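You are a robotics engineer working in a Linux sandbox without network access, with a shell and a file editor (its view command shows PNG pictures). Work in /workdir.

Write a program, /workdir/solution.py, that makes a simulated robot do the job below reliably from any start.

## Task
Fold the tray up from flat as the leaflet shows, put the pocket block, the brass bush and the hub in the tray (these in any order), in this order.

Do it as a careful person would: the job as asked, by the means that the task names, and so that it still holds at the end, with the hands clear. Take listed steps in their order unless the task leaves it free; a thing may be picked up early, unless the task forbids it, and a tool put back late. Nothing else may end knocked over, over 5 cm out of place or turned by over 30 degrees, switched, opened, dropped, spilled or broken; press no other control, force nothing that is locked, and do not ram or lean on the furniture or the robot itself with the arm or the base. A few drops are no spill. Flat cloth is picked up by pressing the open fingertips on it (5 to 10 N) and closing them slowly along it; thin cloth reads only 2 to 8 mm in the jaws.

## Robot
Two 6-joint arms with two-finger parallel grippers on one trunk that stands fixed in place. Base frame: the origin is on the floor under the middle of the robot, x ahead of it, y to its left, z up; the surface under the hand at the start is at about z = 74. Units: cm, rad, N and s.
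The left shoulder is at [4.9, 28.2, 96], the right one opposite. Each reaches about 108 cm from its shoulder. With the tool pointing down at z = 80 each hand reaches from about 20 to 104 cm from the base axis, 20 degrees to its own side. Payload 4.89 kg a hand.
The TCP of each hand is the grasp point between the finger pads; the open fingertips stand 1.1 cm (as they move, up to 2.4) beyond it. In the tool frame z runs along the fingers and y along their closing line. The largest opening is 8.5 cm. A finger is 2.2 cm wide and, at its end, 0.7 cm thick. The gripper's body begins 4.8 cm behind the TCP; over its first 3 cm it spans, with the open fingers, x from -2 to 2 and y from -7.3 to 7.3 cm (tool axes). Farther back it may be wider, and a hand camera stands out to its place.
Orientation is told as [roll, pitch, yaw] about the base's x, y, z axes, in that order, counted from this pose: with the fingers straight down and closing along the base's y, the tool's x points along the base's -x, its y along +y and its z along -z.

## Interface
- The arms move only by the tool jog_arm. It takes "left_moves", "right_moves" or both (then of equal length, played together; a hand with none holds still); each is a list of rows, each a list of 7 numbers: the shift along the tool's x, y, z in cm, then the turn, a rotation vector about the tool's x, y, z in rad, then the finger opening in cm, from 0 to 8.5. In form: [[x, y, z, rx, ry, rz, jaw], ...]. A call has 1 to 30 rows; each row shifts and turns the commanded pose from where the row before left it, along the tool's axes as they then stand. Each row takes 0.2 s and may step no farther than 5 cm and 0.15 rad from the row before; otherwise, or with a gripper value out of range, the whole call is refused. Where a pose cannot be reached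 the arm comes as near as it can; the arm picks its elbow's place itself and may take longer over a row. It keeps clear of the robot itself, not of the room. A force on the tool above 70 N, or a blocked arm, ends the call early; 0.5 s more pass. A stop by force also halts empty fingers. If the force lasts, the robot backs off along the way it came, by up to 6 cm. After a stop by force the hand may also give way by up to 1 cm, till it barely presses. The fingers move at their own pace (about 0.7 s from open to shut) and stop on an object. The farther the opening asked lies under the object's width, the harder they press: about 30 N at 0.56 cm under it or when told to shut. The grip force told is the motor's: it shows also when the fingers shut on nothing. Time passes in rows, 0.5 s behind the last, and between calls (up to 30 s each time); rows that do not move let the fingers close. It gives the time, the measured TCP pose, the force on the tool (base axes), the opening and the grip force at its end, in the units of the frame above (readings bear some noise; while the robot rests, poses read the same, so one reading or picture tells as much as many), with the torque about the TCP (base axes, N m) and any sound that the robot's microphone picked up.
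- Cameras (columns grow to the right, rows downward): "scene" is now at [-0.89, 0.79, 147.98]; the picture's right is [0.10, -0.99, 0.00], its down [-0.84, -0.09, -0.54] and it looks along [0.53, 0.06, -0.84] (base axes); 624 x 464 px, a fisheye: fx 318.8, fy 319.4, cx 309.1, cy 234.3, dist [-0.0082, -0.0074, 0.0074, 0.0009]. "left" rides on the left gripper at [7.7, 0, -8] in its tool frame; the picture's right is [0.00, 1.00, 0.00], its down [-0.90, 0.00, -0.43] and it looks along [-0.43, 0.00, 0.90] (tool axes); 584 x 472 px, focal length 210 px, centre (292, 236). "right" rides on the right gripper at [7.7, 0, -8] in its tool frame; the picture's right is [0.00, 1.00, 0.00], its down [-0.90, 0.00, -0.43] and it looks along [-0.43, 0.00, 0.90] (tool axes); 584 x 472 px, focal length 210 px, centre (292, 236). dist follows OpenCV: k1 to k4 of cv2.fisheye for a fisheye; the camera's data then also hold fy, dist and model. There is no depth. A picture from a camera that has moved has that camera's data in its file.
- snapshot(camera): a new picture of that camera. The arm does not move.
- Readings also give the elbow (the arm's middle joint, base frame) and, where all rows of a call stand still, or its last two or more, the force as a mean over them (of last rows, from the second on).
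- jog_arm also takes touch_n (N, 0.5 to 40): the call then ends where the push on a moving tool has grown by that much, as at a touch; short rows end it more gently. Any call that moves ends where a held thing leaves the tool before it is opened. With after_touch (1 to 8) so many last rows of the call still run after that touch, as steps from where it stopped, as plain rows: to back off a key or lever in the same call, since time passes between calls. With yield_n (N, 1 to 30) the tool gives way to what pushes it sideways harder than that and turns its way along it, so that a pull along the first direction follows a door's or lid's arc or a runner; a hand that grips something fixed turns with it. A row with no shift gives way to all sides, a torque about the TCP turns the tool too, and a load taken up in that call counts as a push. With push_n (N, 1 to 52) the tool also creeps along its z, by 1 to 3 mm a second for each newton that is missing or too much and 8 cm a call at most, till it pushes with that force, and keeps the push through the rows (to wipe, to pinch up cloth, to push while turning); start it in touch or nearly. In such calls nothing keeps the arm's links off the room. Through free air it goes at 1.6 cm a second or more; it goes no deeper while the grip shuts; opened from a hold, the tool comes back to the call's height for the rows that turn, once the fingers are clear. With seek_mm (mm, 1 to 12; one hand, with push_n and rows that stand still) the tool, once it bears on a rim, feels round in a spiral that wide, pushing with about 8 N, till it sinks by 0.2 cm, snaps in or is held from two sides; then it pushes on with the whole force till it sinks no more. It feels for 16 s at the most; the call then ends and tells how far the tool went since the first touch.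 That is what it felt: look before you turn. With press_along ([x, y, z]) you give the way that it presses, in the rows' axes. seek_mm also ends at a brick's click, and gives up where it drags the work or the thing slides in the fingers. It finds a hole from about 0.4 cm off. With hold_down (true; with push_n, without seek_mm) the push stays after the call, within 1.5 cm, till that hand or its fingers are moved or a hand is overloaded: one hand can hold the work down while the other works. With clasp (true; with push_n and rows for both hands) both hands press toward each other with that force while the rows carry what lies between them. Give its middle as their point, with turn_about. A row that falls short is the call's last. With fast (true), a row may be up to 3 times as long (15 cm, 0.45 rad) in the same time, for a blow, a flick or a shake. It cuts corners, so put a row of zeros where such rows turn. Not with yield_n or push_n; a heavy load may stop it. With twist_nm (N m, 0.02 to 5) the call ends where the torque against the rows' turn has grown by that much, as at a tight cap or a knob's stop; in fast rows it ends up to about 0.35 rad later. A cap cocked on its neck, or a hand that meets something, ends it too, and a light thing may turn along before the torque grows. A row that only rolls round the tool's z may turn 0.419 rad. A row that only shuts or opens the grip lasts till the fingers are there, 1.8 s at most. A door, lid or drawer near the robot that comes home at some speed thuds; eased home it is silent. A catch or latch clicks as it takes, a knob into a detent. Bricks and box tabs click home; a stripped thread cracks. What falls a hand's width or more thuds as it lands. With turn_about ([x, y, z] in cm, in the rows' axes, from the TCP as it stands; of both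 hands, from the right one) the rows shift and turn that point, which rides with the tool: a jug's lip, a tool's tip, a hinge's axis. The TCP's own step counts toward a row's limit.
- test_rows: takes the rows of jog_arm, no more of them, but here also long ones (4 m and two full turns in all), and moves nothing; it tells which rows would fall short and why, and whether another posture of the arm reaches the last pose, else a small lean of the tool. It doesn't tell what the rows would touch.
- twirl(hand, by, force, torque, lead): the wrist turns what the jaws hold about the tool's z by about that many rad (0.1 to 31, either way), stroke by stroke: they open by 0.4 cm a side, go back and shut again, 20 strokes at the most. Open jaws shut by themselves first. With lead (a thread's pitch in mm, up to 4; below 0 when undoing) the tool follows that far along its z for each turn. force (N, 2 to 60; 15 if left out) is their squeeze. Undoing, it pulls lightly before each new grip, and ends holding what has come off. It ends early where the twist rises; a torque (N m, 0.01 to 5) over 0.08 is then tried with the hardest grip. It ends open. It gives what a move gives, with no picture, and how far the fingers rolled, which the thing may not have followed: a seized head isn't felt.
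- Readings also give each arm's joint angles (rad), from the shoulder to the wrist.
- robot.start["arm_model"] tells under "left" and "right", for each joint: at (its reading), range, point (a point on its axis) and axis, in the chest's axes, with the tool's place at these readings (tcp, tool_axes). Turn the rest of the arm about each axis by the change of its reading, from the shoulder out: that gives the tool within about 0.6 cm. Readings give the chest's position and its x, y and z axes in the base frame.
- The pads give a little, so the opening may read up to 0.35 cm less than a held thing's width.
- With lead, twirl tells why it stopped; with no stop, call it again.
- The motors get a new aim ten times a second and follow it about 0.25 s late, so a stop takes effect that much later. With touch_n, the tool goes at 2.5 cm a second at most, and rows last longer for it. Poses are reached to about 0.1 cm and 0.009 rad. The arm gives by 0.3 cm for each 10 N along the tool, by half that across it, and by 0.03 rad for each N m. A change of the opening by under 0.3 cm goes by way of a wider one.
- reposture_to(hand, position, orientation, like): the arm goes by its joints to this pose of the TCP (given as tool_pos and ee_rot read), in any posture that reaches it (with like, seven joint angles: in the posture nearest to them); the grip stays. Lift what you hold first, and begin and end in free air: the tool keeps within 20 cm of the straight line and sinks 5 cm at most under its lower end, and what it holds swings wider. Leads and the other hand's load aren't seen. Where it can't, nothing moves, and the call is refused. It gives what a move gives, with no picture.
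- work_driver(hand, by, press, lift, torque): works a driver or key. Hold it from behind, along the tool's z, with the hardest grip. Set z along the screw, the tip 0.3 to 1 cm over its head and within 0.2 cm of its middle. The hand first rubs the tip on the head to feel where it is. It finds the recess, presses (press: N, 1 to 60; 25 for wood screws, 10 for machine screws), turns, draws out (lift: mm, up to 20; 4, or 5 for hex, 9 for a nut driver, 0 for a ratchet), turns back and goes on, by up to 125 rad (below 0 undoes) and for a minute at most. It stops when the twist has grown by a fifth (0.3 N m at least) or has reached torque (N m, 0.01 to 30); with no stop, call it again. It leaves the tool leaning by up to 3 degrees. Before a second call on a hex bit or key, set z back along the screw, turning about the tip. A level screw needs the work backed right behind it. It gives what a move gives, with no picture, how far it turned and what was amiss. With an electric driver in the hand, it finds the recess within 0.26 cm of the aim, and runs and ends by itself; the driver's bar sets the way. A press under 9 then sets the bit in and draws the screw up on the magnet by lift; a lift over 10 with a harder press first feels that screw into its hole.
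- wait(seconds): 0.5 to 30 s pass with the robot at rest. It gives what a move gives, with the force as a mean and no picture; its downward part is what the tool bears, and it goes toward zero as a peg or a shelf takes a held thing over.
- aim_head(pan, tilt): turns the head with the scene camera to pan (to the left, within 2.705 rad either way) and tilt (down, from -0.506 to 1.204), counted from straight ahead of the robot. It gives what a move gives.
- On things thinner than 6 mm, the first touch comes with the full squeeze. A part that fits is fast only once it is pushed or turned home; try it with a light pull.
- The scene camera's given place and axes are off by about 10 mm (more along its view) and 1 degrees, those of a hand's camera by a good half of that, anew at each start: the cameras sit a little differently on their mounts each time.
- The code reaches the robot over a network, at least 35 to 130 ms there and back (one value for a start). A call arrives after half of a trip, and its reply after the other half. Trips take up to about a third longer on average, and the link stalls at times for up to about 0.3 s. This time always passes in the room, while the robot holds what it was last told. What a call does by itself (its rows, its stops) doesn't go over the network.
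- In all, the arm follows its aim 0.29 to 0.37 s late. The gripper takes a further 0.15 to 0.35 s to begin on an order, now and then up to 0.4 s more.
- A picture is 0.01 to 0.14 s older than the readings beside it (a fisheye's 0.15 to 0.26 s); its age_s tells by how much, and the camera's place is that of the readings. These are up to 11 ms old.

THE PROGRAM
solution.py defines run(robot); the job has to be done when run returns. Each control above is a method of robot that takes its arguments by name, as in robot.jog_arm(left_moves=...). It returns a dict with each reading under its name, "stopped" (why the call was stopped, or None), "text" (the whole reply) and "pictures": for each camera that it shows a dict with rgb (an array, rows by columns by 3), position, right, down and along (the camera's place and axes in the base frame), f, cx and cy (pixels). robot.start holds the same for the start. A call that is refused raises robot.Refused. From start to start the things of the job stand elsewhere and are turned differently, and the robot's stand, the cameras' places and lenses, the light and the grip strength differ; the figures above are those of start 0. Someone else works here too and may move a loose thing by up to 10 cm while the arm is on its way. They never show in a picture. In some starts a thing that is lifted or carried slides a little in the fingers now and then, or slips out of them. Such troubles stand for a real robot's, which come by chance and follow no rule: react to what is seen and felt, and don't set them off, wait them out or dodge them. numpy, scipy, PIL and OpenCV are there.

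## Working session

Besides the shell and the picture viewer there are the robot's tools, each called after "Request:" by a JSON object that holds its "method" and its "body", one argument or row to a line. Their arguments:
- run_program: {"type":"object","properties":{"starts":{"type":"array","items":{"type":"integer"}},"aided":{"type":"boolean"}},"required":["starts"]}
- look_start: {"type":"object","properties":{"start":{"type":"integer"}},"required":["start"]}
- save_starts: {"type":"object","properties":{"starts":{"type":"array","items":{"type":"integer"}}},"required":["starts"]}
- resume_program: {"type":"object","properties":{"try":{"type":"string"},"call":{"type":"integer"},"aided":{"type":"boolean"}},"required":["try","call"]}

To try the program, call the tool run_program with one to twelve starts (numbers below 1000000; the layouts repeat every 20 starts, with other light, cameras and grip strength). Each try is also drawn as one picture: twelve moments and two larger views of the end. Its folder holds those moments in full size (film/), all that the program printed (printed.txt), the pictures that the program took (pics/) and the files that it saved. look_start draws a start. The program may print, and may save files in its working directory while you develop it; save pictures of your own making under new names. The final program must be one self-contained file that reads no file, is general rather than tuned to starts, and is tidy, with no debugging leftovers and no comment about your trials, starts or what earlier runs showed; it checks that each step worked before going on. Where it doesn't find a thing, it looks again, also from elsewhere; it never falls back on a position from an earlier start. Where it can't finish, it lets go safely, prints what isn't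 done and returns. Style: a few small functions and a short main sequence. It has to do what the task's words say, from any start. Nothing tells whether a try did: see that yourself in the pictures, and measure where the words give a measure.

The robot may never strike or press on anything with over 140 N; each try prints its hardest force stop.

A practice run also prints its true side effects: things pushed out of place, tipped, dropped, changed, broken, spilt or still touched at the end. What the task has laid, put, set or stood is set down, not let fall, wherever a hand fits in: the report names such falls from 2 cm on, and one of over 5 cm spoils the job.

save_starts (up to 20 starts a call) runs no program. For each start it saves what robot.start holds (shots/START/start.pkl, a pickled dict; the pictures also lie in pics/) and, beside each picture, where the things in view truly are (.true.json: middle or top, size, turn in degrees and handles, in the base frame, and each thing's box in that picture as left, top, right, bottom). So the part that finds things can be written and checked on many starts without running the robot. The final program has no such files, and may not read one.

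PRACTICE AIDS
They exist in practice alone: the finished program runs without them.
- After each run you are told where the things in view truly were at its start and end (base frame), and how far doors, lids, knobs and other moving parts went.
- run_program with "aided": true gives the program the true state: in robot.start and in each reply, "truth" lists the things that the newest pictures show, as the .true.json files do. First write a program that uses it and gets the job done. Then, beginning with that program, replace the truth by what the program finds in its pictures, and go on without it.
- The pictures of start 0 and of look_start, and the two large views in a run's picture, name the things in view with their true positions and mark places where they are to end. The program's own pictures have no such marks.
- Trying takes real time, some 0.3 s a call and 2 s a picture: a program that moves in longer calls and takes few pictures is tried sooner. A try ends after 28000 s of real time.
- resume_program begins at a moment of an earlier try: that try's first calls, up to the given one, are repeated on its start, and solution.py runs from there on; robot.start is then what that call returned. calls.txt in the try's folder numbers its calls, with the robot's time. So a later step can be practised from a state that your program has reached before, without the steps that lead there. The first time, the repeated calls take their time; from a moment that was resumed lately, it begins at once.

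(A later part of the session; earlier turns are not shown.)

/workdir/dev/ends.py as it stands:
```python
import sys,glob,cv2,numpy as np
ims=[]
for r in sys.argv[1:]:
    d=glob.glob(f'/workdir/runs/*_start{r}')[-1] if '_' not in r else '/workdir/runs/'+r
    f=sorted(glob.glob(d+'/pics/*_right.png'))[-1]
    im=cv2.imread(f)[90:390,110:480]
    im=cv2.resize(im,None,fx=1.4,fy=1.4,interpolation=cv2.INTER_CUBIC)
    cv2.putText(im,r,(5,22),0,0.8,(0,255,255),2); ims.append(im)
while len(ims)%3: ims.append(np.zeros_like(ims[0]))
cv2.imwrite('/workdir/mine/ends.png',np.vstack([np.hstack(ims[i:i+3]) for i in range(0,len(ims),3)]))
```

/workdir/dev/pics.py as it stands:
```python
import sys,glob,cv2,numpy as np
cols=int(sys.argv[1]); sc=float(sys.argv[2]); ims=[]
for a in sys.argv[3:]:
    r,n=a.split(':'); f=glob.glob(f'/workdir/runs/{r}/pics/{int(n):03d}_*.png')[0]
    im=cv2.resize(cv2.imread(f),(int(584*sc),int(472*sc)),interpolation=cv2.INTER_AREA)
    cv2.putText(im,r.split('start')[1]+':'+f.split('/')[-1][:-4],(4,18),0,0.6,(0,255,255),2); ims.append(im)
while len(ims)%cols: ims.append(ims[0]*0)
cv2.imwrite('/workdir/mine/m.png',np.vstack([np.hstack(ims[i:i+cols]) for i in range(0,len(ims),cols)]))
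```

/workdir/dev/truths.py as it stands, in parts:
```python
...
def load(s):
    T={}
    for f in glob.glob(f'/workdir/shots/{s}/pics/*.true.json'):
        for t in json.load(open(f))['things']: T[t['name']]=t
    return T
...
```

Request:
{"method": "run_program", "body": {
  "starts": [140,141,142,143,144,145,146,147,148,149]
}}

```text
start 140: the program ran to its end; ended at 649 s after 306 calls; force stops 0; side effects: none; picture: runs/062_start140/film.png
truly, at the start (base frame, cm): tray middle [62.6, 6.7, 74.1], turned -107.0 degrees; pocket block middle [63.9, 34.2, 75.1], turned -90.0 degrees; tray inside top [63.0, 6.6, 74.3], turned -107.0 degrees; brass bush middle [76.1, -9.9, 75.6], turned 118.0 degrees; hub middle [62.8, -21.3, 75.3], turned 105.0 degrees; tray left inner wall middle [68.2, 25.0, 74.1], turned to 0.0 degrees (shut 90.0, open 0.0); tray left front ear middle [58.3, 21.9, 74.1], turned to 0.0 degrees (shut 90.0, open 0.0); tray left wall top middle [67.4, 22.3, 74.1], turned to 0.0 degrees (shut 90.0, open 0.0); tray right inner wall middle [57.0, -11.6, 74.1], turned to 0.0 degrees (shut 90.0, open 0.0); tray left outer wall middle [66.5, 19.5, 74.1], turned to 0.0 degrees (shut 90.0, open 0.0); tray right wall top middle [57.8, -8.8, 74.1], turned to 0.0 degrees (shut 90.0, open 0.0); tray right outer wall middle [58.7, -6.1, 74.1], turned to 0.0 degrees (shut 90.0, open 0.0); tray right front ear middle [50.5, -3.4, 74.1], turned to 0.0 degrees (shut 90.0, open 0.0); tray left back ear middle [74.7, 16.8, 74.1], turned to 0.0 degrees (shut 90.0, open 0.0); tray right back ear middle [66.9, -8.4, 74.1], turned to 0.0 degrees (shut 90.0, open 0.0); tray front wall middle [54.3, 9.3, 74.1], turned to 0.0 degrees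 (shut 90.0, open 0.0)
truly, at the end (base frame, cm): tray middle [62.6, 6.3, 74.1], turned -108.0 degrees; pocket block middle [64.0, 10.3, 75.4], turned -18.0 degrees; tray inside top [63.0, 6.2, 74.3], turned -108.0 degrees; brass bush middle [64.5, 1.5, 75.9], turned 118.0 degrees; hub middle [59.5, 2.7, 75.6], turned 105.0 degrees; tray right wall top middle [59.4, -3.7, 79.2], turned to 90.3 degrees (shut 90.0, open 0.0); tray right outer wall middle [59.3, -4.0, 76.7], turned to 89.4 degrees (shut 90.0, open 0.0); tray right front ear middle [56.0, -2.6, 76.7], turned to 89.5 degrees (shut 90.0, open 0.0); tray right back ear middle [62.9, -4.8, 76.7], turned to 89.5 degrees (shut 90.0, open 0.0); tray right inner wall middle [59.5, -3.3, 76.7], turned to 88.9 degrees (shut 90.0, open 0.0); tray left wall top middle [65.9, 16.4, 79.2], turned to 89.4 degrees (shut 90.0, open 0.0); tray left outer wall middle [66.0, 16.7, 76.7], turned to 89.4 degrees (shut 90.0, open 0.0); tray left inner wall middle [65.8, 16.0, 76.7], turned to 89.8 degrees (shut 90.0, open 0.0); tray left back ear middle [69.3, 15.2, 76.7], turned to 89.5 degrees (shut 90.0, open 0.0); tray front wall middle [56.7, 8.3, 76.7], turned to 87.2 degrees (shut 90.0, open 0.0); tray back wall middle [68.7, 4.4, 76.7], turned to 86.1 degrees (shut 90.0, open 0.0)
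truly, parts that move: tray left inner wall turns from 90 (shut) to 0 (open) degrees: 0 at the start, 0 to 107.2 on the way, 89.8 at the end; tray left front ear turns from 90 (shut) to 0 (open) degrees: 0 at the start, 0 to 151.2 on the way, 89.5 at the end; tray left wall top turns from 90 (shut) to 0 (open) degrees: 0 at the start, 0 to 98.5 on the way, 89.4 at the end; tray right inner wall turns from 90 (shut) to 0 (open) degrees: 0 at the start, 0 to 109.1 on the way, 88.9 at the end; tray left outer wall turns from 90 (shut) to 0 (open) degrees: 0 at the start, -0.1 to 90.8 on the way, 89.4 at the end; tray right wall top turns from 90 (shut) to 0 (open) degrees: 0 at the start, 0 to 98.5 on the way, 90.3 at the end; tray right outer wall turns from 90 (shut) to 0 (open) degrees: 0 at the start, -0.2 to 90.5 on the way, 89.4 at the end; tray right front ear turns from 90 (shut) to 0 (open) degrees: 0 at the start, 0 to 151.3 on the way, 89.5 at the end
The tray is folded and filled.

start 141: the program ran to its end; ended at 650 s after 304 calls; force stops 0; side effects: none; picture: runs/062_start141/film.png
truly, at the start (base frame, cm): tray middle [54.4, 12.5, 74.1], turned 65.0 degrees; pocket block middle [64.8, 43.0, 75.1], turned 46.0 degrees; tray inside top [54.0, 12.7, 74.3], turned 65.0 degrees; brass bush middle [46.6, -31.1, 75.6], turned 125.0 degrees; hub middle [72.8, -17.4, 75.3], turned -170.0 degrees; tray right back ear middle [52.2, 28.1, 74.1], turned to 0.0 degrees (shut 90.0, open 0.0); tray right wall top middle [61.3, 27.3, 74.1], turned to 0.0 degrees (shut 90.0, open 0.0); tray right inner wall middle [62.5, 29.8, 74.1], turned to 0.0 degrees (shut 90.0, open 0.0); tray right outer wall middle [60.1, 24.7, 74.1],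 turned to 0.0 degrees (shut 90.0, open 0.0); tray left front ear middle [56.5, -3.1, 74.1], turned to 0.0 degrees (shut 90.0, open 0.0); tray back wall middle [46.5, 16.3, 74.1], turned to 0.0 degrees (shut 90.0, open 0.0); tray right front ear middle [67.8, 20.8, 74.1], turned to 0.0 degrees (shut 90.0, open 0.0); tray left inner wall middle [46.2, -4.7, 74.1], turned to 0.0 degrees (shut 90.0, open 0.0); tray left wall top middle [47.4, -2.2, 74.1], turned to 0.0 degrees (shut 90.0, open 0.0); tray left outer wall middle [48.6, 0.4, 74.1], turned to 0.0 degrees (shut 90.0, open 0.0); tray front wall middle [62.2, 8.8, 74.1], turned to 0.0 degrees (shut 90.0, open 0.0)
truly, at the end (base frame, cm): tray middle [54.5, 12.4, 74.1], turned 63.0 degrees; pocket block middle [56.6, 16.3, 75.4], turned -27.0 degrees; tray inside top [54.1, 12.6, 74.3], turned 63.0 degrees; brass bush middle [55.5, 7.2, 75.9], turned 125.0 degrees; hub middle [51.0, 9.5, 75.6], turned -169.0 degrees; tray left wall top middle [49.8, 3.0, 79.2], turned to 91.0 degrees (shut 90.0, open 0.0); tray left front ear middle [52.9, 1.4, 76.6], turned to 89.5 degrees (shut 90.0, open 0.0); tray right wall top middle [59.2, 21.8, 79.2], turned to 91.6 degrees (shut 90.0, open 0.0); tray left outer wall middle [49.6, 2.7, 76.7], turned to 89.4 degrees (shut 90.0, open 0.0); tray left inner wall middle [49.9, 3.3, 76.7], turned to 88.2 degrees (shut 90.0, open 0.0); tray right outer wall middle [59.3, 22.1, 76.7], turned to 89.4 degrees (shut 90.0, open 0.0); tray right inner wall middle [59.0, 21.5, 76.7], turned to 87.6 degrees (shut 90.0, open 0.0); tray left back ear middle [46.7, 4.5, 76.6], turned to 89.5 degrees (shut 90.0, open 0.0); tray right front ear middle [62.3, 20.2, 76.6], turned to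 89.5 degrees (shut 90.0, open 0.0); tray back wall middle [49.0, 15.2, 76.7], turned to 89.6 degrees (shut 90.0, open 0.0); tray front wall middle [60.0, 9.6, 76.7], turned to 88.9 degrees (shut 90.0, open 0.0)
truly, parts that move: tray right back ear turns from 90 (shut) to 0 (open) degrees: 0 at the start, 0 to 151.8 on the way, 89.5 at the end; tray right wall top turns from 90 (shut) to 0 (open) degrees: 0 at the start, 0 to 98.8 on the way, 91.6 at the end; tray right inner wall turns from 90 (shut) to 0 (open) degrees: 0 at the start, 0 to 107.7 on the way, 87.6 at the end; tray right outer wall turns from 90 (shut) to 0 (open) degrees: 0 at the start, -0.2 to 90.5 on the way, 89.4 at the end; tray left front ear turns from 90 (shut) to 0 (open) degrees: 0 at the start, -0.2 to 149.8 on the way, 89.5 at the end; tray back wall turns from 90 (shut) to 0 (open) degrees: 0 at the start, 0 to 134 on the way, 89.6 at the end; tray right front ear turns from 90 (shut) to 0 (open) degrees: 0 at the start, 0 to 149.8 on the way, 89.5 at the end; tray left inner wall turns from 90 (shut) to 0 (open) degrees: 0 at the start, 0 to 109 on the way, 88.2 at the end
The tray is folded and filled.

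start 142: the program ran to its end; ended at 713 s after 332 calls; force stops 0; side effects: none; picture: runs/062_start142/film.png
truly, at the start (base frame, cm): tray middle [58.9, 5.1, 74.1], turned -115.0 degrees; pocket block middle [59.9, 41.1, 75.1], turned 36.0 degrees; tray inside top [59.3, 4.9, 74.3], turned -115.0 degrees; brass bush middle [66.8, -32.2, 75.6], turned 154.0 degrees; hub middle [67.7, -23.2, 75.3], turned 56.0 degrees; tray right back ear middle [61.1, -10.5, 74.1], turned to 0.0 degrees (shut 90.0, open 0.0); tray right inner wall middle [50.8, -12.2, 74.1], turned to 0.0 degrees (shut 90.0, open 0.0); tray right wall top middle [52.0, -9.6, 74.1], turned to 0.0 degrees (shut 90.0, open 0.0); tray right outer wall middle [53.2, -7.0, 74.1], turned to 0.0 degrees (shut 90.0, open 0.0); tray right front ear middle [45.5, -3.2, 74.1], turned to 0.0 degrees (shut 90.0, open 0.0); tray left front ear middle [56.7, 20.7, 74.1], turned to 0.0 degrees (shut 90.0, open 0.0); tray left inner wall middle [67.0, 22.4, 74.1], turned to 0.0 degrees (shut 90.0, open 0.0); tray left wall top middle [65.8, 19.9, 74.1], turned to 0.0 degrees (shut 90.0, open 0.0); tray back wall middle [66.8, 1.4, 74.1], turned to 0.0 degrees (shut 90.0, open 0.0); tray left outer wall middle [64.6, 17.3, 74.1], turned to 0.0 degrees (shut 90.0, open 0.0); tray leaflet middle [88.2, -10.5, 87.3], turned -75.0 degrees
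truly, at the end (base frame, cm): tray middle [58.3, 5.1, 74.1], turned -116.0 degrees; pocket block middle [60.6, 9.1, 75.4], turned -25.0 degrees; tray inside top [58.7, 4.9, 74.3], turned -116.0 degrees; brass bush middle [59.3, 0.1, 75.9], turned 133.0 degrees; hub middle [54.6, 2.1, 75.6], turned 56.0 degrees; tray right wall top middle [53.7, -4.4, 79.2], turned to 92.2 degrees (shut 90.0, open 0.0); tray right outer wall middle [53.5, -4.7, 76.7], turned to 89.4 degrees (shut 90.0, open 0.0); tray right inner wall middle [53.8, -4.0, 76.7], turned to 87.0 degrees (shut 90.0, open 0.0); tray left wall top middle [62.9, 14.5, 79.2], turned to 92.4 degrees (shut 90.0, open 0.0); tray right front ear middle [50.6, -2.8, 76.6], turned to 89.5 degrees (shut 90.0, open 0.0); tray left outer wall middle [63.1, 14.8, 76.7], turned to 89.4 degrees (shut 90.0, open 0.0); tray left inner wall middle [62.8, 14.2, 76.7], turned to 86.8 degrees (shut 90.0, open 0.0); tray left back ear middle [66.0, 13.0, 76.5], turned to 89.5 degrees (shut 90.0, open 0.0); tray front wall middle [52.8, 7.8, 76.7], turned to 89.9 degrees (shut 90.0, open 0.0); tray back wall middle [63.8, 2.4, 76.7], turned to 90.8 degrees (shut 90.0, open 0.0); duct tape middle [84.0, 53.0, 76.4], turned -90.0 degrees
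truly, parts that move: tray right back ear turns from 90 (shut) to 0 (open) degrees: 0 at the start, 0 to 152.6 on the way, 89.5 at the end; tray right inner wall turns from 90 (shut) to 0 (open) degrees: 0 at the start, 0 to 107.6 on the way, 87 at the end; tray right wall top turns from 90 (shut) to 0 (open) degrees: 0 at the start, 0 to 99.3 on the way, 92.2 at the end; tray right outer wall turns from 90 (shut) to 0 (open) degrees: 0 at the start, 0 to 90.6 on the way, 89.4 at the end; tray right front ear turns from 90 (shut) to 0 (open) degrees: 0 at the start, 0 to 148.5 on the way, 89.5 at the end; tray left front ear turns from 90 (shut) to 0 (open) degrees: 0 at the start, 0 to 149.6 on the way, 89.5 at the end; tray left inner wall turns from 90 (shut) to 0 (open) degrees: 0 at the start, 0 to 101.7 on the way, 86.8 at the end; tray left wall top turns from 90 (shut) to 0 (open) degrees: 0 at the start, 0 to 97.8 on the way, 92.4 at the end
put the brass bush in the tray: the fingers missed the brass bush
put the brass bush in the tray: stopped in row 8 (right hand): the held thing left the tool; the commanded pose is now the measured one
The tray is folded and filled.

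start 143: the program ran to its end; ended at 652 s after 309 calls; force stops 0; side effects: none; picture: runs/062_start143/film.png
truly, at the start (base frame, cm): tray middle [61.4, -7.9, 74.1], turned -113.0 degrees; pocket block middle [72.9, 22.6, 75.1], turned 42.0 degrees; tray inside top [61.8, -8.1, 74.3], turned -113.0 degrees; brass bush middle [56.0, -32.4, 75.6], turned -64.0 degrees; hub middle [56.2, -40.6, 75.3], turned -20.0 degrees; tray right inner wall middle [54.0, -25.6, 74.1], turned to 0.0 degrees (shut 90.0, open 0.0); tray right back ear middle [64.2, -23.4, 74.1], turned to 0.0 degrees (shut 90.0, open 0.0); tray right wall top middle [55.1, -23.0, 74.1], turned to 0.0 degrees (shut 90.0, open 0.0); tray right outer wall middle [56.2, -20.3, 74.1], turned to 0.0 degrees (shut 90.0, open 0.0); tray left front ear middle [58.5, 7.6, 74.1], turned to 0.0 degrees (shut 90.0, open 0.0); tray left inner wall middle [68.7, 9.7, 74.1], turned to 0.0 degrees (shut 90.0, open 0.0); tray left wall top middle [67.6, 7.1, 74.1], turned to 0.0 degrees (shut 90.0, open 0.0); tray left outer wall middle [66.5, 4.4, 74.1], turned to 0.0 degrees (shut 90.0, open 0.0); tray right front ear middle [48.4, -16.8, 74.1], turned to 0.0 degrees (shut 90.0, open 0.0); tray front wall middle [53.3, -4.6, 74.1], turned to 0.0 degrees (shut 90.0, open 0.0); tray back wall middle [69.4, -11.3, 74.1], turned to 0.0 degrees (shut 90.0, open 0.0)
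truly, at the end (base frame, cm): tray middle [61.2, -7.8, 74.1], turned -113.0 degrees; pocket block middle [63.0, -3.7, 75.4], turned -23.0 degrees; tray inside top [61.6, -7.9, 74.3], turned -113.0 degrees; brass bush middle [62.5, -12.9, 75.9], turned -65.0 degrees; hub middle [57.7, -10.8, 75.6], turned -20.0 degrees; tray right wall top middle [57.1, -17.4, 79.2], turned to 90.4 degrees (shut 90.0, open 0.0); tray right outer wall middle [57.0, -17.7, 76.7], turned to 89.4 degrees (shut 90.0, open 0.0); tray right inner wall middle [57.3, -17.1, 76.7], turned to 88.8 degrees (shut 90.0, open 0.0); tray right front ear middle [54.0, -16.1, 76.5], turned to 89.5 degrees (shut 90.0, open 0.0); tray left wall top middle [65.4, 1.9, 79.3], turned to 88.1 degrees (shut 90.0, open 0.0); tray left outer wall middle [65.5, 2.2, 76.7], turned to 89.4 degrees (shut 90.0, open 0.0); tray left inner wall middle [65.2, 1.6, 76.8], turned to 91.0 degrees (shut 90.0, open 0.0); tray left back ear middle [68.5, 0.6, 76.5], turned to 89.5 degrees (shut 90.0, open 0.0); tray front wall middle [55.6, -5.4, 76.7], turned to 91.3 degrees (shut 90.0, open 0.0); tray back wall middle [66.9, -10.1, 76.7], turned to 91.3 degrees (shut 90.0, open 0.0)
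truly, parts that move: tray right inner wall turns from 90 (shut) to 0 (open) degrees: 0 at the start, 0 to 108.2 on the way, 88.8 at the end; tray right back ear turns from 90 (shut) to 0 (open) degrees: 0 at the start, -1.2 to 151.3 on the way, 89.5 at the end; tray right wall top turns from 90 (shut) to 0 (open) degrees: 0 at the start, 0 to 99.2 on the way, 90.4 at the end; tray right outer wall turns from 90 (shut) to 0 (open) degrees: 0 at the start, -0.2 to 90.5 on the way, 89.4 at the end; tray left front ear turns from 90 (shut) to 0 (open) degrees: 0 at the start, 0 to 152.3 on the way, 89.5 at the end; tray left inner wall turns from 90 (shut) to 0 (open) degrees: 0 at the start, 0 to 106.5 on the way, 91 at the end; tray left wall top turns from 90 (shut) to 0 (open) degrees: 0 at the start, 0 to 98.5 on the way, 88.1 at the end; tray left outer wall turns from 90 (shut) to 0 (open) degrees: 0 at the start, -0.2 to 90.5 on the way, 89.4 at the end
The tray is folded and filled.

start 144: the program ran to its end; ended at 627 s after 302 calls; force stops 0; side effects: none; picture: runs/062_start144/film.png
truly, at the start (base frame, cm): tray middle [58.2, -3.8, 74.1], turned -88.0 degrees; pocket block middle [58.0, 29.7, 75.1], turned -92.0 degrees; tray inside top [58.6, -3.7, 74.3], turned -88.0 degrees; brass bush middle [41.8, -29.3, 75.6], turned 44.0 degrees; hub middle [53.8, -32.4, 75.3], turned -133.0 degrees; tray right inner wall middle [59.0, -22.9, 74.1], turned to 0.0 degrees (shut 90.0, open 0.0); tray right wall top middle [58.9, -20.0, 74.1], turned to 0.0 degrees (shut 90.0, open 0.0); tray right outer wall middle [58.8, -17.1, 74.1], turned to 0.0 degrees (shut 90.0, open 0.0); tray right front ear middle [50.2, -17.3,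 74.1], turned to 0.0 degrees (shut 90.0, open 0.0); tray left inner wall middle [57.4, 15.3, 74.1], turned to 0.0 degrees (shut 90.0, open 0.0); tray left wall top middle [57.5, 12.5, 74.1], turned to 0.0 degrees (shut 90.0, open 0.0); tray left outer wall middle [57.7, 9.6, 74.1], turned to 0.0 degrees (shut 90.0, open 0.0); tray left front ear middle [49.1, 9.1, 74.1], turned to 0.0 degrees (shut 90.0, open 0.0); tray right back ear middle [67.3, -16.6, 74.1], turned to 0.0 degrees (shut 90.0, open 0.0); tray left back ear middle [66.2, 9.8, 74.1], turned to 0.0 degrees (shut 90.0, open 0.0); tray front wall middle [49.5, -4.1, 74.1], turned to 0.0 degrees (shut 90.0, open 0.0)
truly, at the end (base frame, cm): tray middle [58.3, -4.0, 74.1], turned -88.0 degrees; pocket block middle [58.4, 0.4, 75.4], turned -178.0 degrees; tray inside top [58.7, -4.0, 74.3], turned -88.0 degrees; brass bush middle [61.7, -8.1, 75.9], turned 45.0 degrees; hub middle [56.7, -8.2, 75.6], turned -134.0 degrees; tray right wall top middle [58.8, -14.5, 79.2], turned to 91.1 degrees (shut 90.0, open 0.0); tray left wall top middle [57.9, 6.5, 79.2], turned to 90.5 degrees (shut 90.0, open 0.0); tray right front ear middle [55.3, -14.7, 76.6], turned to 89.5 degrees (shut 90.0, open 0.0); tray left outer wall middle [57.9, 6.8, 76.7], turned to 89.4 degrees (shut 90.0, open 0.0); tray right outer wall middle [58.8, -14.9, 76.7], turned to 89.4 degrees (shut 90.0, open 0.0); tray right inner wall middle [58.8, -14.1, 76.7], turned to 88.1 degrees (shut 90.0, open 0.0); tray left inner wall middle [57.9, 6.1, 76.7], turned to 88.7 degrees (shut 90.0, open 0.0); tray left back ear middle [61.5, 6.6, 76.7], turned to 89.5 degrees (shut 90.0, open 0.0); tray right back ear middle [62.4, -14.4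, 76.7], turned to 89.5 degrees (shut 90.0, open 0.0); tray front wall middle [52.2, -4.3, 76.7], turned to 89.6 degrees (shut 90.0, open 0.0); duct tape middle [79.0, 53.0, 76.4], turned -90.0 degrees
truly, parts that move: tray right inner wall turns from 90 (shut) to 0 (open) degrees: 0 at the start, 0 to 109.4 on the way, 88.1 at the end; tray right wall top turns from 90 (shut) to 0 (open) degrees: 0 at the start, -0.3 to 98.7 on the way, 91.1 at the end; tray right outer wall turns from 90 (shut) to 0 (open) degrees: 0 at the start, -0.1 to 90.5 on the way, 89.4 at the end; tray right front ear turns from 90 (shut) to 0 (open) degrees: 0 at the start, 0 to 150.1 on the way, 89.5 at the end; tray left inner wall turns from 90 (shut) to 0 (open) degrees: 0 at the start, 0 to 108.8 on the way, 88.7 at the end; tray left wall top turns from 90 (shut) to 0 (open) degrees: 0 at the start, 0 to 98.5 on the way, 90.5 at the end; tray left outer wall turns from 90 (shut) to 0 (open) degrees: 0 at the start, -0.1 to 90.6 on the way, 89.4 at the end; tray left front ear turns from 90 (shut) to 0 (open) degrees: 0 at the start, 0 to 149.2 on the way, 89.5 at the end
The tray is folded and filled.

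start 145: the program ran to its end; ended at 662 s after 308 calls; force stops 0; side effects: none; picture: runs/062_start145/film.png
truly, at the start (base frame, cm): tray middle [66.0, -9.9, 74.1], turned -123.0 degrees; pocket block middle [83.4, 15.0, 75.1], turned 101.0 degrees; tray inside top [66.4, -10.1, 74.3], turned -123.0 degrees; brass bush middle [61.9, -41.4, 75.6], turned -86.0 degrees; hub middle [70.4, -34.2, 75.3], turned 157.0 degrees; tray left front ear middle [66.1, 5.9, 74.1], turned to 0.0 degrees (shut 90.0, open 0.0); tray left inner wall middle [76.5, 6.2, 74.1], turned to 0.0 degrees (shut 90.0, open 0.0); tray left wall top middle [74.9, 3.8, 74.1], turned to 0.0 degrees (shut 90.0, open 0.0); tray left outer wall middle [73.4, 1.4, 74.1], turned to 0.0 degrees (shut 90.0, open 0.0); tray right back ear middle [66.0, -25.6, 74.1], turned to 0.0 degrees (shut 90.0, open 0.0); tray right inner wall middle [55.6, -25.9, 74.1], turned to 0.0 degrees (shut 90.0, open 0.0); tray right wall top middle [57.2, -23.5, 74.1], turned to 0.0 degrees (shut 90.0, open 0.0); tray right outer wall middle [58.7, -21.1, 74.1], turned to 0.0 degrees (shut 90.0, open 0.0); tray left back ear middle [80.4, -3.5, 74.1], turned to 0.0 degrees (shut 90.0, open 0.0); tray front wall middle [58.7, -5.1, 74.1], turned to 0.0 degrees (shut 90.0, open 0.0); tray right front ear middle [51.7, -16.2, 74.1], turned to 0.0 degrees (shut 90.0, open 0.0)
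truly, at the end (base frame, cm): tray middle [66.0, -9.9, 74.1], turned -124.0 degrees; pocket block middle [68.4, -6.4, 75.4], turned 146.0 degrees; tray inside top [66.4, -10.1, 74.3], turned -124.0 degrees; brass bush middle [66.2, -15.1, 75.9], turned -86.0 degrees; hub middle [61.9, -12.3, 75.6], turned 158.0 degrees; tray right wall top middle [60.1, -18.6, 79.2], turned to 92.3 degrees (shut 90.0, open 0.0); tray right back ear middle [63.0, -20.5, 76.6], turned to 89.5 degrees (shut 90.0, open 0.0); tray right outer wall middle [60.0, -18.8, 76.7], turned to 89.4 degrees (shut 90.0, open 0.0); tray right inner wall middle [60.4, -18.3, 76.7], turned to 86.9 degrees (shut 90.0, open 0.0); tray right front ear middle [57.3, -16.6, 76.6], turned to 89.5 degrees (shut 90.0, open 0.0); tray left front ear middle [69.1, 0.8, 76.6], turned to 89.5 degrees (shut 90.0, open 0.0); tray left wall top middle [72.0, -1.2, 79.3], turned to 88.4 degrees (shut 90.0, open 0.0); tray front wall middle [61.0, -6.4, 76.7], turned to 90.3 degrees (shut 90.0, open 0.0); tray left outer wall middle [72.1, -0.9, 76.7], turned to 89.4 degrees (shut 90.0, open 0.0); tray left inner wall middle [71.7, -1.5, 76.8], turned to 90.8 degrees (shut 90.0, open 0.0); tray left back ear middle [74.8, -3.1, 76.6], turned to 89.5 degrees (shut 90.0, open 0.0)
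truly, parts that move: tray left front ear turns from 90 (shut) to 0 (open) degrees: 0 at the start, 0 to 150.8 on the way, 89.5 at the end; tray left inner wall turns from 90 (shut) to 0 (open) degrees: 0 at the start, 0 to 106.9 on the way, 90.8 at the end; tray left wall top turns from 90 (shut) to 0 (open) degrees: 0 at the start, 0 to 98.8 on the way, 88.4 at the end; tray left outer wall turns from 90 (shut) to 0 (open) degrees: 0 at the start, -0.1 to 90.5 on the way, 89.4 at the end; tray right back ear turns from 90 (shut) to 0 (open) degrees: 0 at the start, -0.1 to 150.9 on the way, 89.5 at the end; tray right inner wall turns from 90 (shut) to 0 (open) degrees: 0 at the start, 0 to 100.9 on the way, 86.9 at the end; tray right wall top turns from 90 (shut) to 0 (open) degrees: 0 at the start, 0 to 98.7 on the way, 92.3 at the end; tray right outer wall turns from 90 (shut) to 0 (open) degrees: 0 at the start, -0.2 to 90.6 on the way, 89.4 at the end
The tray is folded and filled.

start 146: the program ran to its end; ended at 637 s after 303 calls; force stops 0; side effects: none; picture: runs/062_start146/film.png
truly, at the start (base frame, cm): tray middle [50.4, 0.0, 74.1], turned 93.0 degrees; pocket block middle [49.6, 51.3, 75.1], turned -44.0 degrees; tray inside top [50.0, 0.0, 74.3], turned 93.0 degrees; brass bush middle [61.7, -29.1, 75.6], turned -80.0 degrees; hub middle [80.9, -21.8, 75.3], turned 52.0 degrees; tray left front ear middle [59.6, -12.7, 74.1], turned to 0.0 degrees (shut 90.0, open 0.0); tray left inner wall middle [51.3, -19.1, 74.1], turned to 0.0 degrees (shut 90.0, open 0.0); tray left wall top middle [51.2, -16.3, 74.1], turned to 0.0 degrees (shut 90.0, open 0.0); tray left outer wall middle [51.0, -13.4, 74.1],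 turned to 0.0 degrees (shut 90.0, open 0.0); tray left back ear middle [42.4, -13.6, 74.1], turned to 0.0 degrees (shut 90.0, open 0.0); tray front wall middle [59.1, 0.4, 74.1], turned to 0.0 degrees (shut 90.0, open 0.0); tray right front ear middle [58.3, 13.6, 74.1], turned to 0.0 degrees (shut 90.0, open 0.0); tray right inner wall middle [49.4, 19.1, 74.1], turned to 0.0 degrees (shut 90.0, open 0.0); tray right wall top middle [49.6, 16.3, 74.1], turned to 0.0 degrees (shut 90.0, open 0.0); tray right outer wall middle [49.7, 13.4, 74.1], turned to 0.0 degrees (shut 90.0, open 0.0); tray back wall middle [41.7, -0.4, 74.1], turned to 0.0 degrees (shut 90.0, open 0.0)
truly, at the end (base frame, cm): tray middle [50.0, -0.3, 74.1], turned 93.0 degrees; pocket block middle [49.9, 4.0, 75.4], turned 3.0 degrees; tray inside top [49.6, -0.4, 74.3], turned 93.0 degrees; brass bush middle [53.6, -4.5, 75.9], turned -79.0 degrees; hub middle [48.2, -5.0, 75.6], turned 52.0 degrees; tray right wall top middle [49.6, 10.2, 79.2], turned to 89.3 degrees (shut 90.0, open 0.0); tray left wall top middle [50.5, -10.9, 79.2], turned to 91.6 degrees (shut 90.0, open 0.0); tray right outer wall middle [49.6, 10.5, 76.7], turned to 89.4 degrees (shut 90.0, open 0.0); tray left outer wall middle [50.5, -11.2, 76.7], turned to 89.4 degrees (shut 90.0, open 0.0); tray left back ear middle [47.0, -11.0, 76.7], turned to 89.5 degrees (shut 90.0, open 0.0); tray right inner wall middle [49.6, 9.8, 76.7], turned to 89.9 degrees (shut 90.0, open 0.0); tray left inner wall middle [50.5, -10.5, 76.7], turned to 87.6 degrees (shut 90.0, open 0.0); tray left front ear middle [54.0, -10.7, 76.7], turned to 89.5 degrees (shut 90.0, open 0.0); tray front wall middle [56.3, -0.1, 76.7], turned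 to 87.7 degrees (shut 90.0, open 0.0); tray back wall middle [43.8, -0.6, 76.7], turned to 88.1 degrees (shut 90.0, open 0.0)
truly, parts that move: tray left front ear turns from 90 (shut) to 0 (open) degrees: 0 at the start, 0 to 154.6 on the way, 89.5 at the end; tray left inner wall turns from 90 (shut) to 0 (open) degrees: 0 at the start, 0 to 107.8 on the way, 87.6 at the end; tray left wall top turns from 90 (shut) to 0 (open) degrees: 0 at the start, 0 to 98.9 on the way, 91.6 at the end; tray left outer wall turns from 90 (shut) to 0 (open) degrees: 0 at the start, -0.2 to 90.5 on the way, 89.4 at the end; tray left back ear turns from 90 (shut) to 0 (open) degrees: 0 at the start, -4.2 to 152.4 on the way, 89.5 at the end; tray front wall turns from 90 (shut) to 0 (open) degrees: 0 at the start, 0 to 132.8 on the way, 87.7 at the end; tray right front ear turns from 90 (shut) to 0 (open) degrees: 0 at the start, 0 to 153.3 on the way, 89.5 at the end; tray right inner wall turns from 90 (shut) to 0 (open) degrees: 0 at the start, 0 to 104.1 on the way, 89.9 at the end
The tray is folded and filled.

start 147: the program ran to its end; ended at 650 s after 305 calls; force stops 0; side effects: none; picture: runs/062_start147/film.png
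truly, at the start (base frame, cm): tray middle [42.3, 0.5, 74.1], turned -112.0 degrees; pocket block middle [49.9, 28.8, 75.1], turned -177.0 degrees; tray inside top [42.7, 0.4, 74.3], turned -112.0 degrees; brass bush middle [47.1, -43.9, 75.6], turned 144.0 degrees; hub middle [59.4, -35.1, 75.3], turned 20.0 degrees; tray leaflet middle [68.3, -5.1, 87.3], turned -100.0 degrees; tray left back ear middle [55.3, 9.5, 74.1], turned to 0.0 degrees (shut 90.0, open 0.0); tray left outer wall middle [47.4, 12.9, 74.1], turned to 0.0 degrees (shut 90.0, open 0.0); tray left wall top middle [48.5, 15.6, 74.1], turned to 0.0 degrees (shut 90.0, open 0.0); tray left inner wall middle [49.6, 18.2, 74.1], turned to 0.0 degrees (shut 90.0, open 0.0); tray back wall middle [50.4, -2.8, 74.1], turned to 0.0 degrees (shut 90.0, open 0.0); tray left front ear middle [39.4, 16.0, 74.1], turned to 0.0 degrees (shut 90.0, open 0.0); tray front wall middle [34.3, 3.8, 74.1], turned to 0.0 degrees (shut 90.0, open 0.0); tray right back ear middle [45.3, -14.9, 74.1], turned to 0.0 degrees (shut 90.0, open 0.0); sticky notes middle [90.0, -46.0, 74.5], turned -76.0 degrees; tray right outer wall middle [37.3, -11.9, 74.1], turned to 0.0 degrees (shut 90.0, open 0.0)
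truly, at the end (base frame, cm): tray middle [42.3, 0.6, 74.1], turned -113.0 degrees; pocket block middle [44.2, 4.7, 75.4], turned 158.0 degrees; tray inside top [42.7, 0.5, 74.3], turned -113.0 degrees; brass bush middle [43.7, -4.4, 75.9], turned 143.0 degrees; hub middle [38.7, -2.5, 75.6], turned 21.0 degrees; tray left wall top middle [46.4, 10.3, 79.3], turned to 88.4 degrees (shut 90.0, open 0.0); tray left outer wall middle [46.5, 10.6, 76.7], turned to 89.4 degrees (shut 90.0, open 0.0); tray right back ear middle [41.4, -10.4, 76.6], turned to 89.5 degrees (shut 90.0, open 0.0); tray left inner wall middle [46.2, 10.0, 76.8], turned to 90.8 degrees (shut 90.0, open 0.0); tray right wall top middle [38.2, -9.1, 79.2], turned to 93.5 degrees (shut 90.0, open 0.0); tray right outer wall middle [38.1, -9.4, 76.7], turned to 89.5 degrees (shut 90.0, open 0.0); tray right inner wall middle [38.4, -8.7, 76.7], turned to 85.7 degrees (shut 90.0, open 0.0); duct tape middle [79.0, 48.0, 76.4], turned -90.0 degrees; tray right front ear middle [35.1, -7.7, 76.5], turned to 89.5 degrees (shut 90.0, open 0.0); tray leaflet middle [68.3, -5.1, 87.3], turned -100.0 degrees; tray back wall middle [48.0, -1.8, 76.7], turned to 89.2 degrees (shut 90.0, open 0.0)
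truly, parts that move: tray left back ear turns from 90 (shut) to 0 (open) degrees: 0 at the start, -1.8 to 150.3 on the way, 89.5 at the end; tray left outer wall turns from 90 (shut) to 0 (open) degrees: 0 at the start, -0.1 to 90.5 on the way, 89.4 at the end; tray left wall top turns from 90 (shut) to 0 (open) degrees: 0 at the start, 0 to 98.3 on the way, 88.4 at the end; tray left inner wall turns from 90 (shut) to 0 (open) degrees: 0 at the start, 0 to 105.8 on the way, 90.8 at the end; tray back wall turns from 90 (shut) to 0 (open) degrees: 0 at the start, 0 to 135.2 on the way, 89.2 at the end; tray left front ear turns from 90 (shut) to 0 (open) degrees: 0 at the start, 0 to 151.6 on the way, 89.5 at the end; tray front wall turns from 90 (shut) to 0 (open) degrees: 0 at the start, 0 to 134 on the way, 90.5 at the end; tray right back ear turns from 90 (shut) to 0 (open) degrees: 0 at the start, -1.8 to 150.8 on the way, 89.5 at the end
The tray is folded and filled.

start 148: the program ran to its end; ended at 657 s after 319 calls; force stops 0; side effects: none; picture: runs/062_start148/film.png
truly, at the start (base frame, cm): tray middle [52.4, 10.8, 74.1], turned 132.0 degrees; pocket block middle [52.6, 39.0, 75.1], turned -135.0 degrees; tray inside top [52.1, 10.5, 74.3], turned 132.0 degrees; brass bush middle [61.4, -29.1, 75.6], turned -129.0 degrees; hub middle [55.6, -19.4, 75.3], turned 159.0 degrees; tray left back ear middle [54.8, -4.8, 74.1], turned to 0.0 degrees (shut 90.0, open 0.0); tray left inner wall middle [65.1, -3.5, 74.1], turned to 0.0 degrees (shut 90.0, open 0.0); tray left wall top middle [63.2, -1.4, 74.1], turned to 0.0 degrees (shut 90.0, open 0.0); tray right front ear middle [50.0, 26.3, 74.1], turned to 0.0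 degrees (shut 90.0, open 0.0); tray left outer wall middle [61.3, 0.8, 74.1], turned to 0.0 degrees (shut 90.0, open 0.0); tray right wall top middle [41.5, 22.9, 74.1], turned to 0.0 degrees (shut 90.0, open 0.0); tray back wall middle [45.9, 5.0, 74.1], turned to 0.0 degrees (shut 90.0, open 0.0); tray right outer wall middle [43.5, 20.8, 74.1], turned to 0.0 degrees (shut 90.0, open 0.0); tray right inner wall middle [39.7, 25.0, 74.1], turned to 0.0 degrees (shut 90.0, open 0.0); tray front wall middle [58.9, 16.6, 74.1], turned to 0.0 degrees (shut 90.0, open 0.0); tray left front ear middle [67.6, 6.6, 74.1], turned to 0.0 degrees (shut 90.0, open 0.0)
truly, at the end (base frame, cm): tray middle [52.1, 10.6, 74.1], turned 132.0 degrees; pocket block middle [49.2, 13.8, 75.4], turned -137.0 degrees; tray inside top [51.8, 10.3, 74.3], turned 132.0 degrees; brass bush middle [57.2, 9.7, 75.9], turned -129.0 degrees; hub middle [53.3, 6.0, 75.6], turned 159.0 degrees; tray left back ear middle [56.5, 0.4, 76.7], turned to 89.5 degrees (shut 90.0, open 0.0); tray right wall top middle [45.0, 18.4, 79.2], turned to 89.1 degrees (shut 90.0, open 0.0); tray left wall top middle [59.2, 2.8, 79.2], turned to 92.2 degrees (shut 90.0, open 0.0); tray right outer wall middle [44.8, 18.7, 76.7], turned to 89.4 degrees (shut 90.0, open 0.0); tray left outer wall middle [59.4, 2.6, 76.7], turned to 89.4 degrees (shut 90.0, open 0.0); tray left inner wall middle [58.9, 3.1, 76.7], turned to 87.0 degrees (shut 90.0, open 0.0); tray back wall middle [47.4, 6.4, 76.7], turned to 87.0 degrees (shut 90.0, open 0.0); tray front wall middle [56.8, 14.9, 76.7], turned to 85.9 degrees (shut 90.0, open 0.0); tray left front ear middle [61.8, 5.3, 76.8], turned to 89.5 degrees (shut 90.0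, open 0.0); duct tape middle [84.0, 63.0, 76.4], turned -90.0 degrees
truly, parts that move: tray left back ear turns from 90 (shut) to 0 (open) degrees: 0 at the start, -1.7 to 150.9 on the way, 89.5 at the end; tray left inner wall turns from 90 (shut) to 0 (open) degrees: 0 at the start, 0 to 99.4 on the way, 87 at the end; tray left wall top turns from 90 (shut) to 0 (open) degrees: 0 at the start, 0 to 98.5 on the way, 92.2 at the end; tray right front ear turns from 90 (shut) to 0 (open) degrees: 0 at the start, 0 to 150.2 on the way, 89.5 at the end; tray left outer wall turns from 90 (shut) to 0 (open) degrees: 0 at the start, -0.1 to 90.6 on the way, 89.4 at the end; tray right wall top turns from 90 (shut) to 0 (open) degrees: 0 at the start, 0 to 98.9 on the way, 89.1 at the end; tray back wall turns from 90 (shut) to 0 (open) degrees: 0 at the start, 0 to 135.1 on the way, 87 at the end; tray right outer wall turns from 90 (shut) to 0 (open) degrees: 0 at the start, -0.2 to 90.7 on the way, 89.4 at the end
put the pocket block in the tray: the fingers met something on their way to the pocket block
The tray is folded and filled.

start 149: the program ran to its end; ended at 656 s after 304 calls; force stops 0; side effects: none; picture: runs/062_start149/film.png
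truly, at the start (base frame, cm): tray middle [59.4, -4.3, 74.1], turned -116.0 degrees; pocket block middle [47.1, 22.7, 75.1], turned 91.0 degrees; tray inside top [59.8, -4.4, 74.3], turned -116.0 degrees; brass bush middle [60.0, -43.4, 75.6], turned -60.0 degrees; hub middle [53.3, -33.5, 75.3], turned 101.0 degrees; tray left front ear middle [57.5, 11.4, 74.1], turned to 0.0 degrees (shut 90.0, open 0.0); tray front wall middle [51.6, -0.4, 74.1], turned to 0.0 degrees (shut 90.0, open 0.0); tray left outer wall middle [65.3, 7.8, 74.1], turned to 0.0 degrees (shut 90.0, open 0.0); tray left wall top middle [66.6, 10.4, 74.1], turned to 0.0 degrees (shut 90.0, open 0.0); tray left inner wall middle [67.9, 12.9, 74.1], turned to 0.0 degrees (shut 90.0, open 0.0); tray right inner wall middle [51.0, -21.4, 74.1], turned to 0.0 degrees (shut 90.0, open 0.0); tray left back ear middle [72.9, 3.8, 74.1], turned to 0.0 degrees (shut 90.0, open 0.0); tray right wall top middle [52.2, -18.9, 74.1], turned to 0.0 degrees (shut 90.0, open 0.0); tray right back ear middle [61.3, -19.9, 74.1], turned to 0.0 degrees (shut 90.0, open 0.0); tray back wall middle [67.3, -8.1, 74.1], turned to 0.0 degrees (shut 90.0, open 0.0); tray right outer wall middle [53.5, -16.3, 74.1], turned to 0.0 degrees (shut 90.0, open 0.0)
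truly, at the end (base frame, cm): tray middle [59.1, -4.5, 74.1], turned -117.0 degrees; pocket block middle [61.2, -0.7, 75.4], turned 153.0 degrees; tray inside top [59.4, -4.7, 74.3], turned -117.0 degrees; brass bush middle [60.1, -9.8, 75.9], turned -61.0 degrees; hub middle [55.4, -7.2, 75.6], turned 101.0 degrees; tray right wall top middle [54.3, -13.9, 79.2], turned to 90.9 degrees (shut 90.0, open 0.0); tray right back ear middle [57.5, -15.5, 76.7], turned to 89.5 degrees (shut 90.0, open 0.0); tray right outer wall middle [54.2, -14.2, 76.7], turned to 89.4 degrees (shut 90.0, open 0.0); tray right inner wall middle [54.5, -13.5, 76.7], turned to 88.3 degrees (shut 90.0, open 0.0); tray right front ear middle [51.2, -12.3, 76.6], turned to 89.5 degrees (shut 90.0, open 0.0); tray left wall top middle [63.8, 4.9, 79.2], turned to 90.6 degrees (shut 90.0, open 0.0); tray left outer wall middle [64.0, 5.2, 76.7], turned to 89.4 degrees (shut 90.0, open 0.0); tray left inner wall middle [63.6, 4.6, 76.7], turned to 88.6 degrees (shut 90.0, open 0.0); tray left back ear middle [67.0, 3.3, 76.7], turned to 89.5 degrees (shut 90.0, open 0.0); tray front wall middle [53.5, -1.7, 76.7], turned to 89.3 degrees (shut 90.0, open 0.0); tray back wall middle [64.7, -7.3, 76.7], turned to 87.3 degrees (shut 90.0, open 0.0)
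truly, parts that move: tray left front ear turns from 90 (shut) to 0 (open) degrees: 0 at the start, 0 to 150.9 on the way, 89.5 at the end; tray front wall turns from 90 (shut) to 0 (open) degrees: 0 at the start, 0 to 133 on the way, 89.3 at the end; tray left outer wall turns from 90 (shut) to 0 (open) degrees: 0 at the start, -0.1 to 90.5 on the way, 89.4 at the end; tray left wall top turns from 90 (shut) to 0 (open) degrees: 0 at the start, 0 to 98.5 on the way, 90.6 at the end; tray left inner wall turns from 90 (shut) to 0 (open) degrees: 0 at the start, 0 to 99.7 on the way, 88.6 at the end; tray right inner wall turns from 90 (shut) to 0 (open) degrees: 0 at the start, 0 to 108.1 on the way, 88.3 at the end; tray left back ear turns from 90 (shut) to 0 (open) degrees: 0 at the start, 0 to 149.9 on the way, 89.5 at the end; tray right wall top turns from 90 (shut) to 0 (open) degrees: 0 at the start, 0 to 98.5 on the way, 90.9 at the end
The tray is folded and filled.
```

```bash
cd /workdir; python dev/ends.py 140 141 142 143 144 145 146 147 148 149; python -c "
import cv2; im=cv2.imread('mine/ends.png'); cv2.imwrite('mine/ends.png',cv2.resize(im,None,fx=0.75,fy=0.75,interpolation=cv2.INTER_AREA))"
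```

```text
(no output)
```

View /workdir/mine/ends.png

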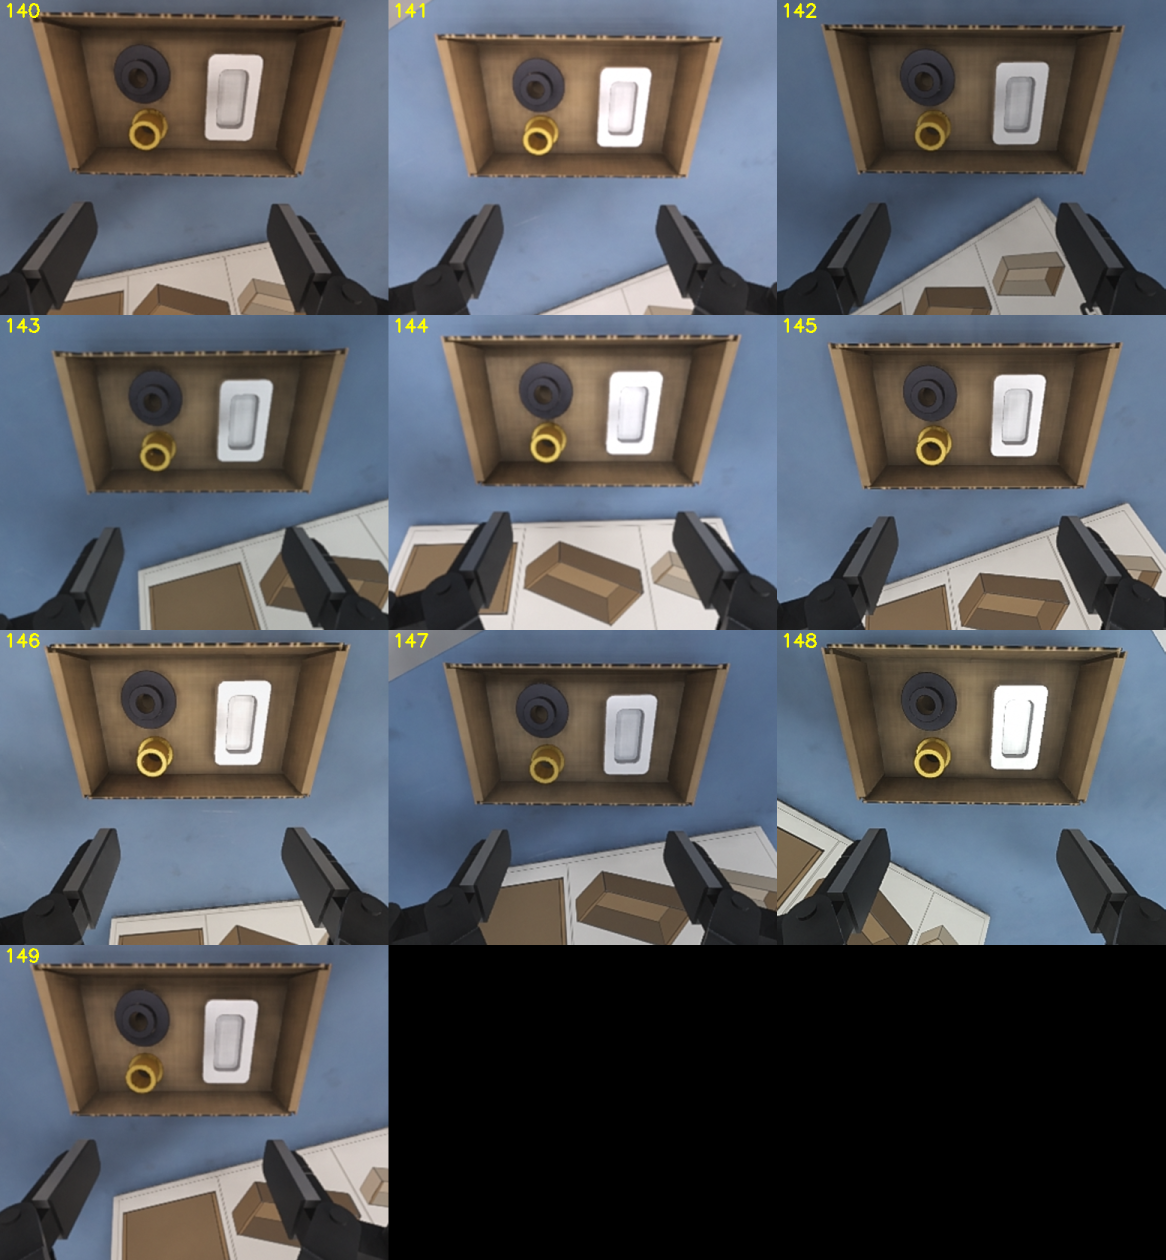

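```bash
cd /workdir; python - <<'E'
import glob,subprocess
def names(s): return [f.split('/')[-1][:-4] for f in sorted(glob.glob(f'runs/062_start{s}/pics/*.png'))]
a=names(142); b=names(148)
print(a[-22:]); print(b[-24:])
E
md5sum solution.py; grep -n -E "open\(|pickle|truth|import " solution.py
```

```text
['290_left', '296_left', '304_left', '307_right', '309_right', '315_right', '323_right', '326_right', '328_right', '335_left', '336_right', '340_right', '342_right', '351_left', '352_right', '355_right', '357_right', '364_right', '371_right', '373_left', '374_right', '377_right']
['251_right', '275_right', '283_left', '284_right', '288_left', '290_left', '296_left', '297_right', '300_left', '302_left', '309_left', '316_left', '319_right', '321_right', '328_right', '335_right', '338_right', '340_right', '342_right', '349_right', '356_right', '358_left', '359_right', '362_right']
530d84355f721864c7fc988348e89680  solution.py
6:import cv2
7:import numpy as np
8:from scipy.optimize import least_squares
9:from scipy.spatial.transform import Rotation
```

```bash
cd /workdir; python dev/pics.py 4 0.62 062_start142:326 062_start142:328 062_start142:340 062_start142:355 062_start148:288 062_start148:290 062_start148:300 062_start148:302
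```

```text
(no output)
```

View /workdir/mine/m.png

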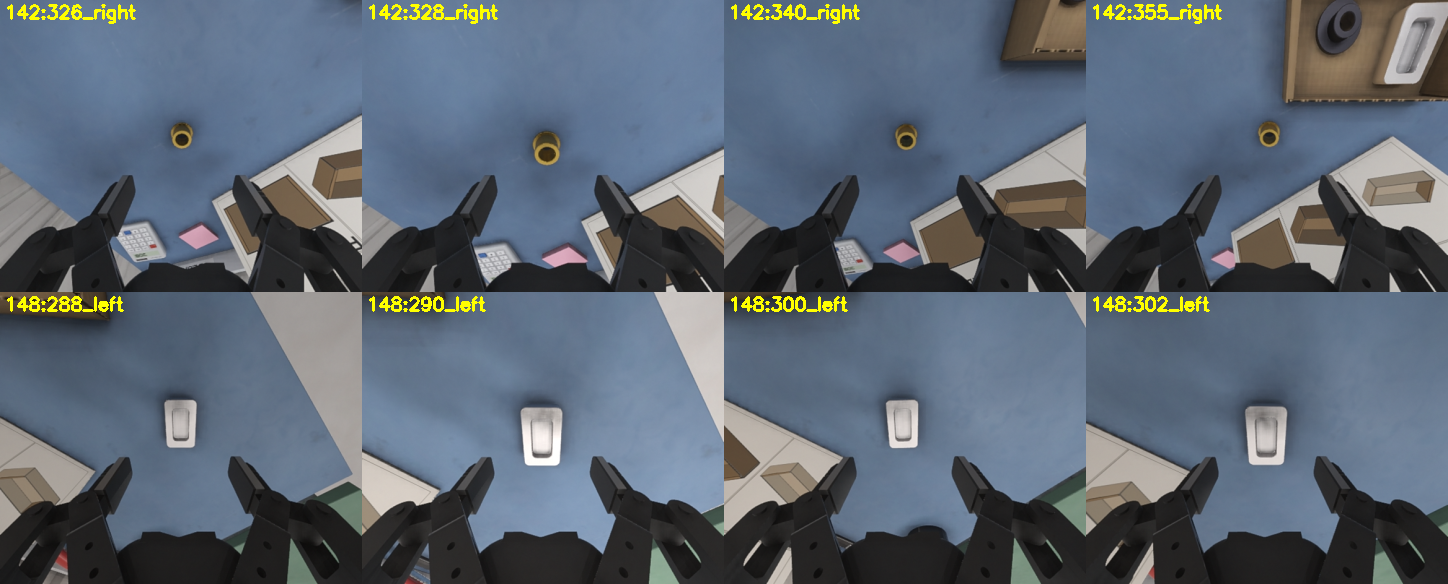

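```bash
cd /workdir; python - <<'E'
import json,glob,numpy as np
for s,ns in ((142,(328,342,357)),(148,(290,302))):
    for n in ns:
        j=json.load(open(glob.glob(f'runs/062_start{s}/pics/{n}_*.json')[0]))
        p=np.array(j['position']); a=np.array(j['along']); h=a[:2]/np.linalg.norm(a[:2])
        print(s,n,'hand over',np.round(p[:2]+7.7*h,1))
E
python - <<'E'
import re,glob
v=[]
E
md5sum solution.py dev/solution_v6_final.py
```

```text
142 328 hand over [ 66.8 -32.4]
142 342 hand over [ 63.5 -24. ]
142 357 hand over [ 63.3 -11.6]
148 290 hand over [52.5 38.9]
148 302 hand over [60.1 36.7]
530d84355f721864c7fc988348e89680  solution.py
530d84355f721864c7fc988348e89680  dev/solution_v6_final.py
```

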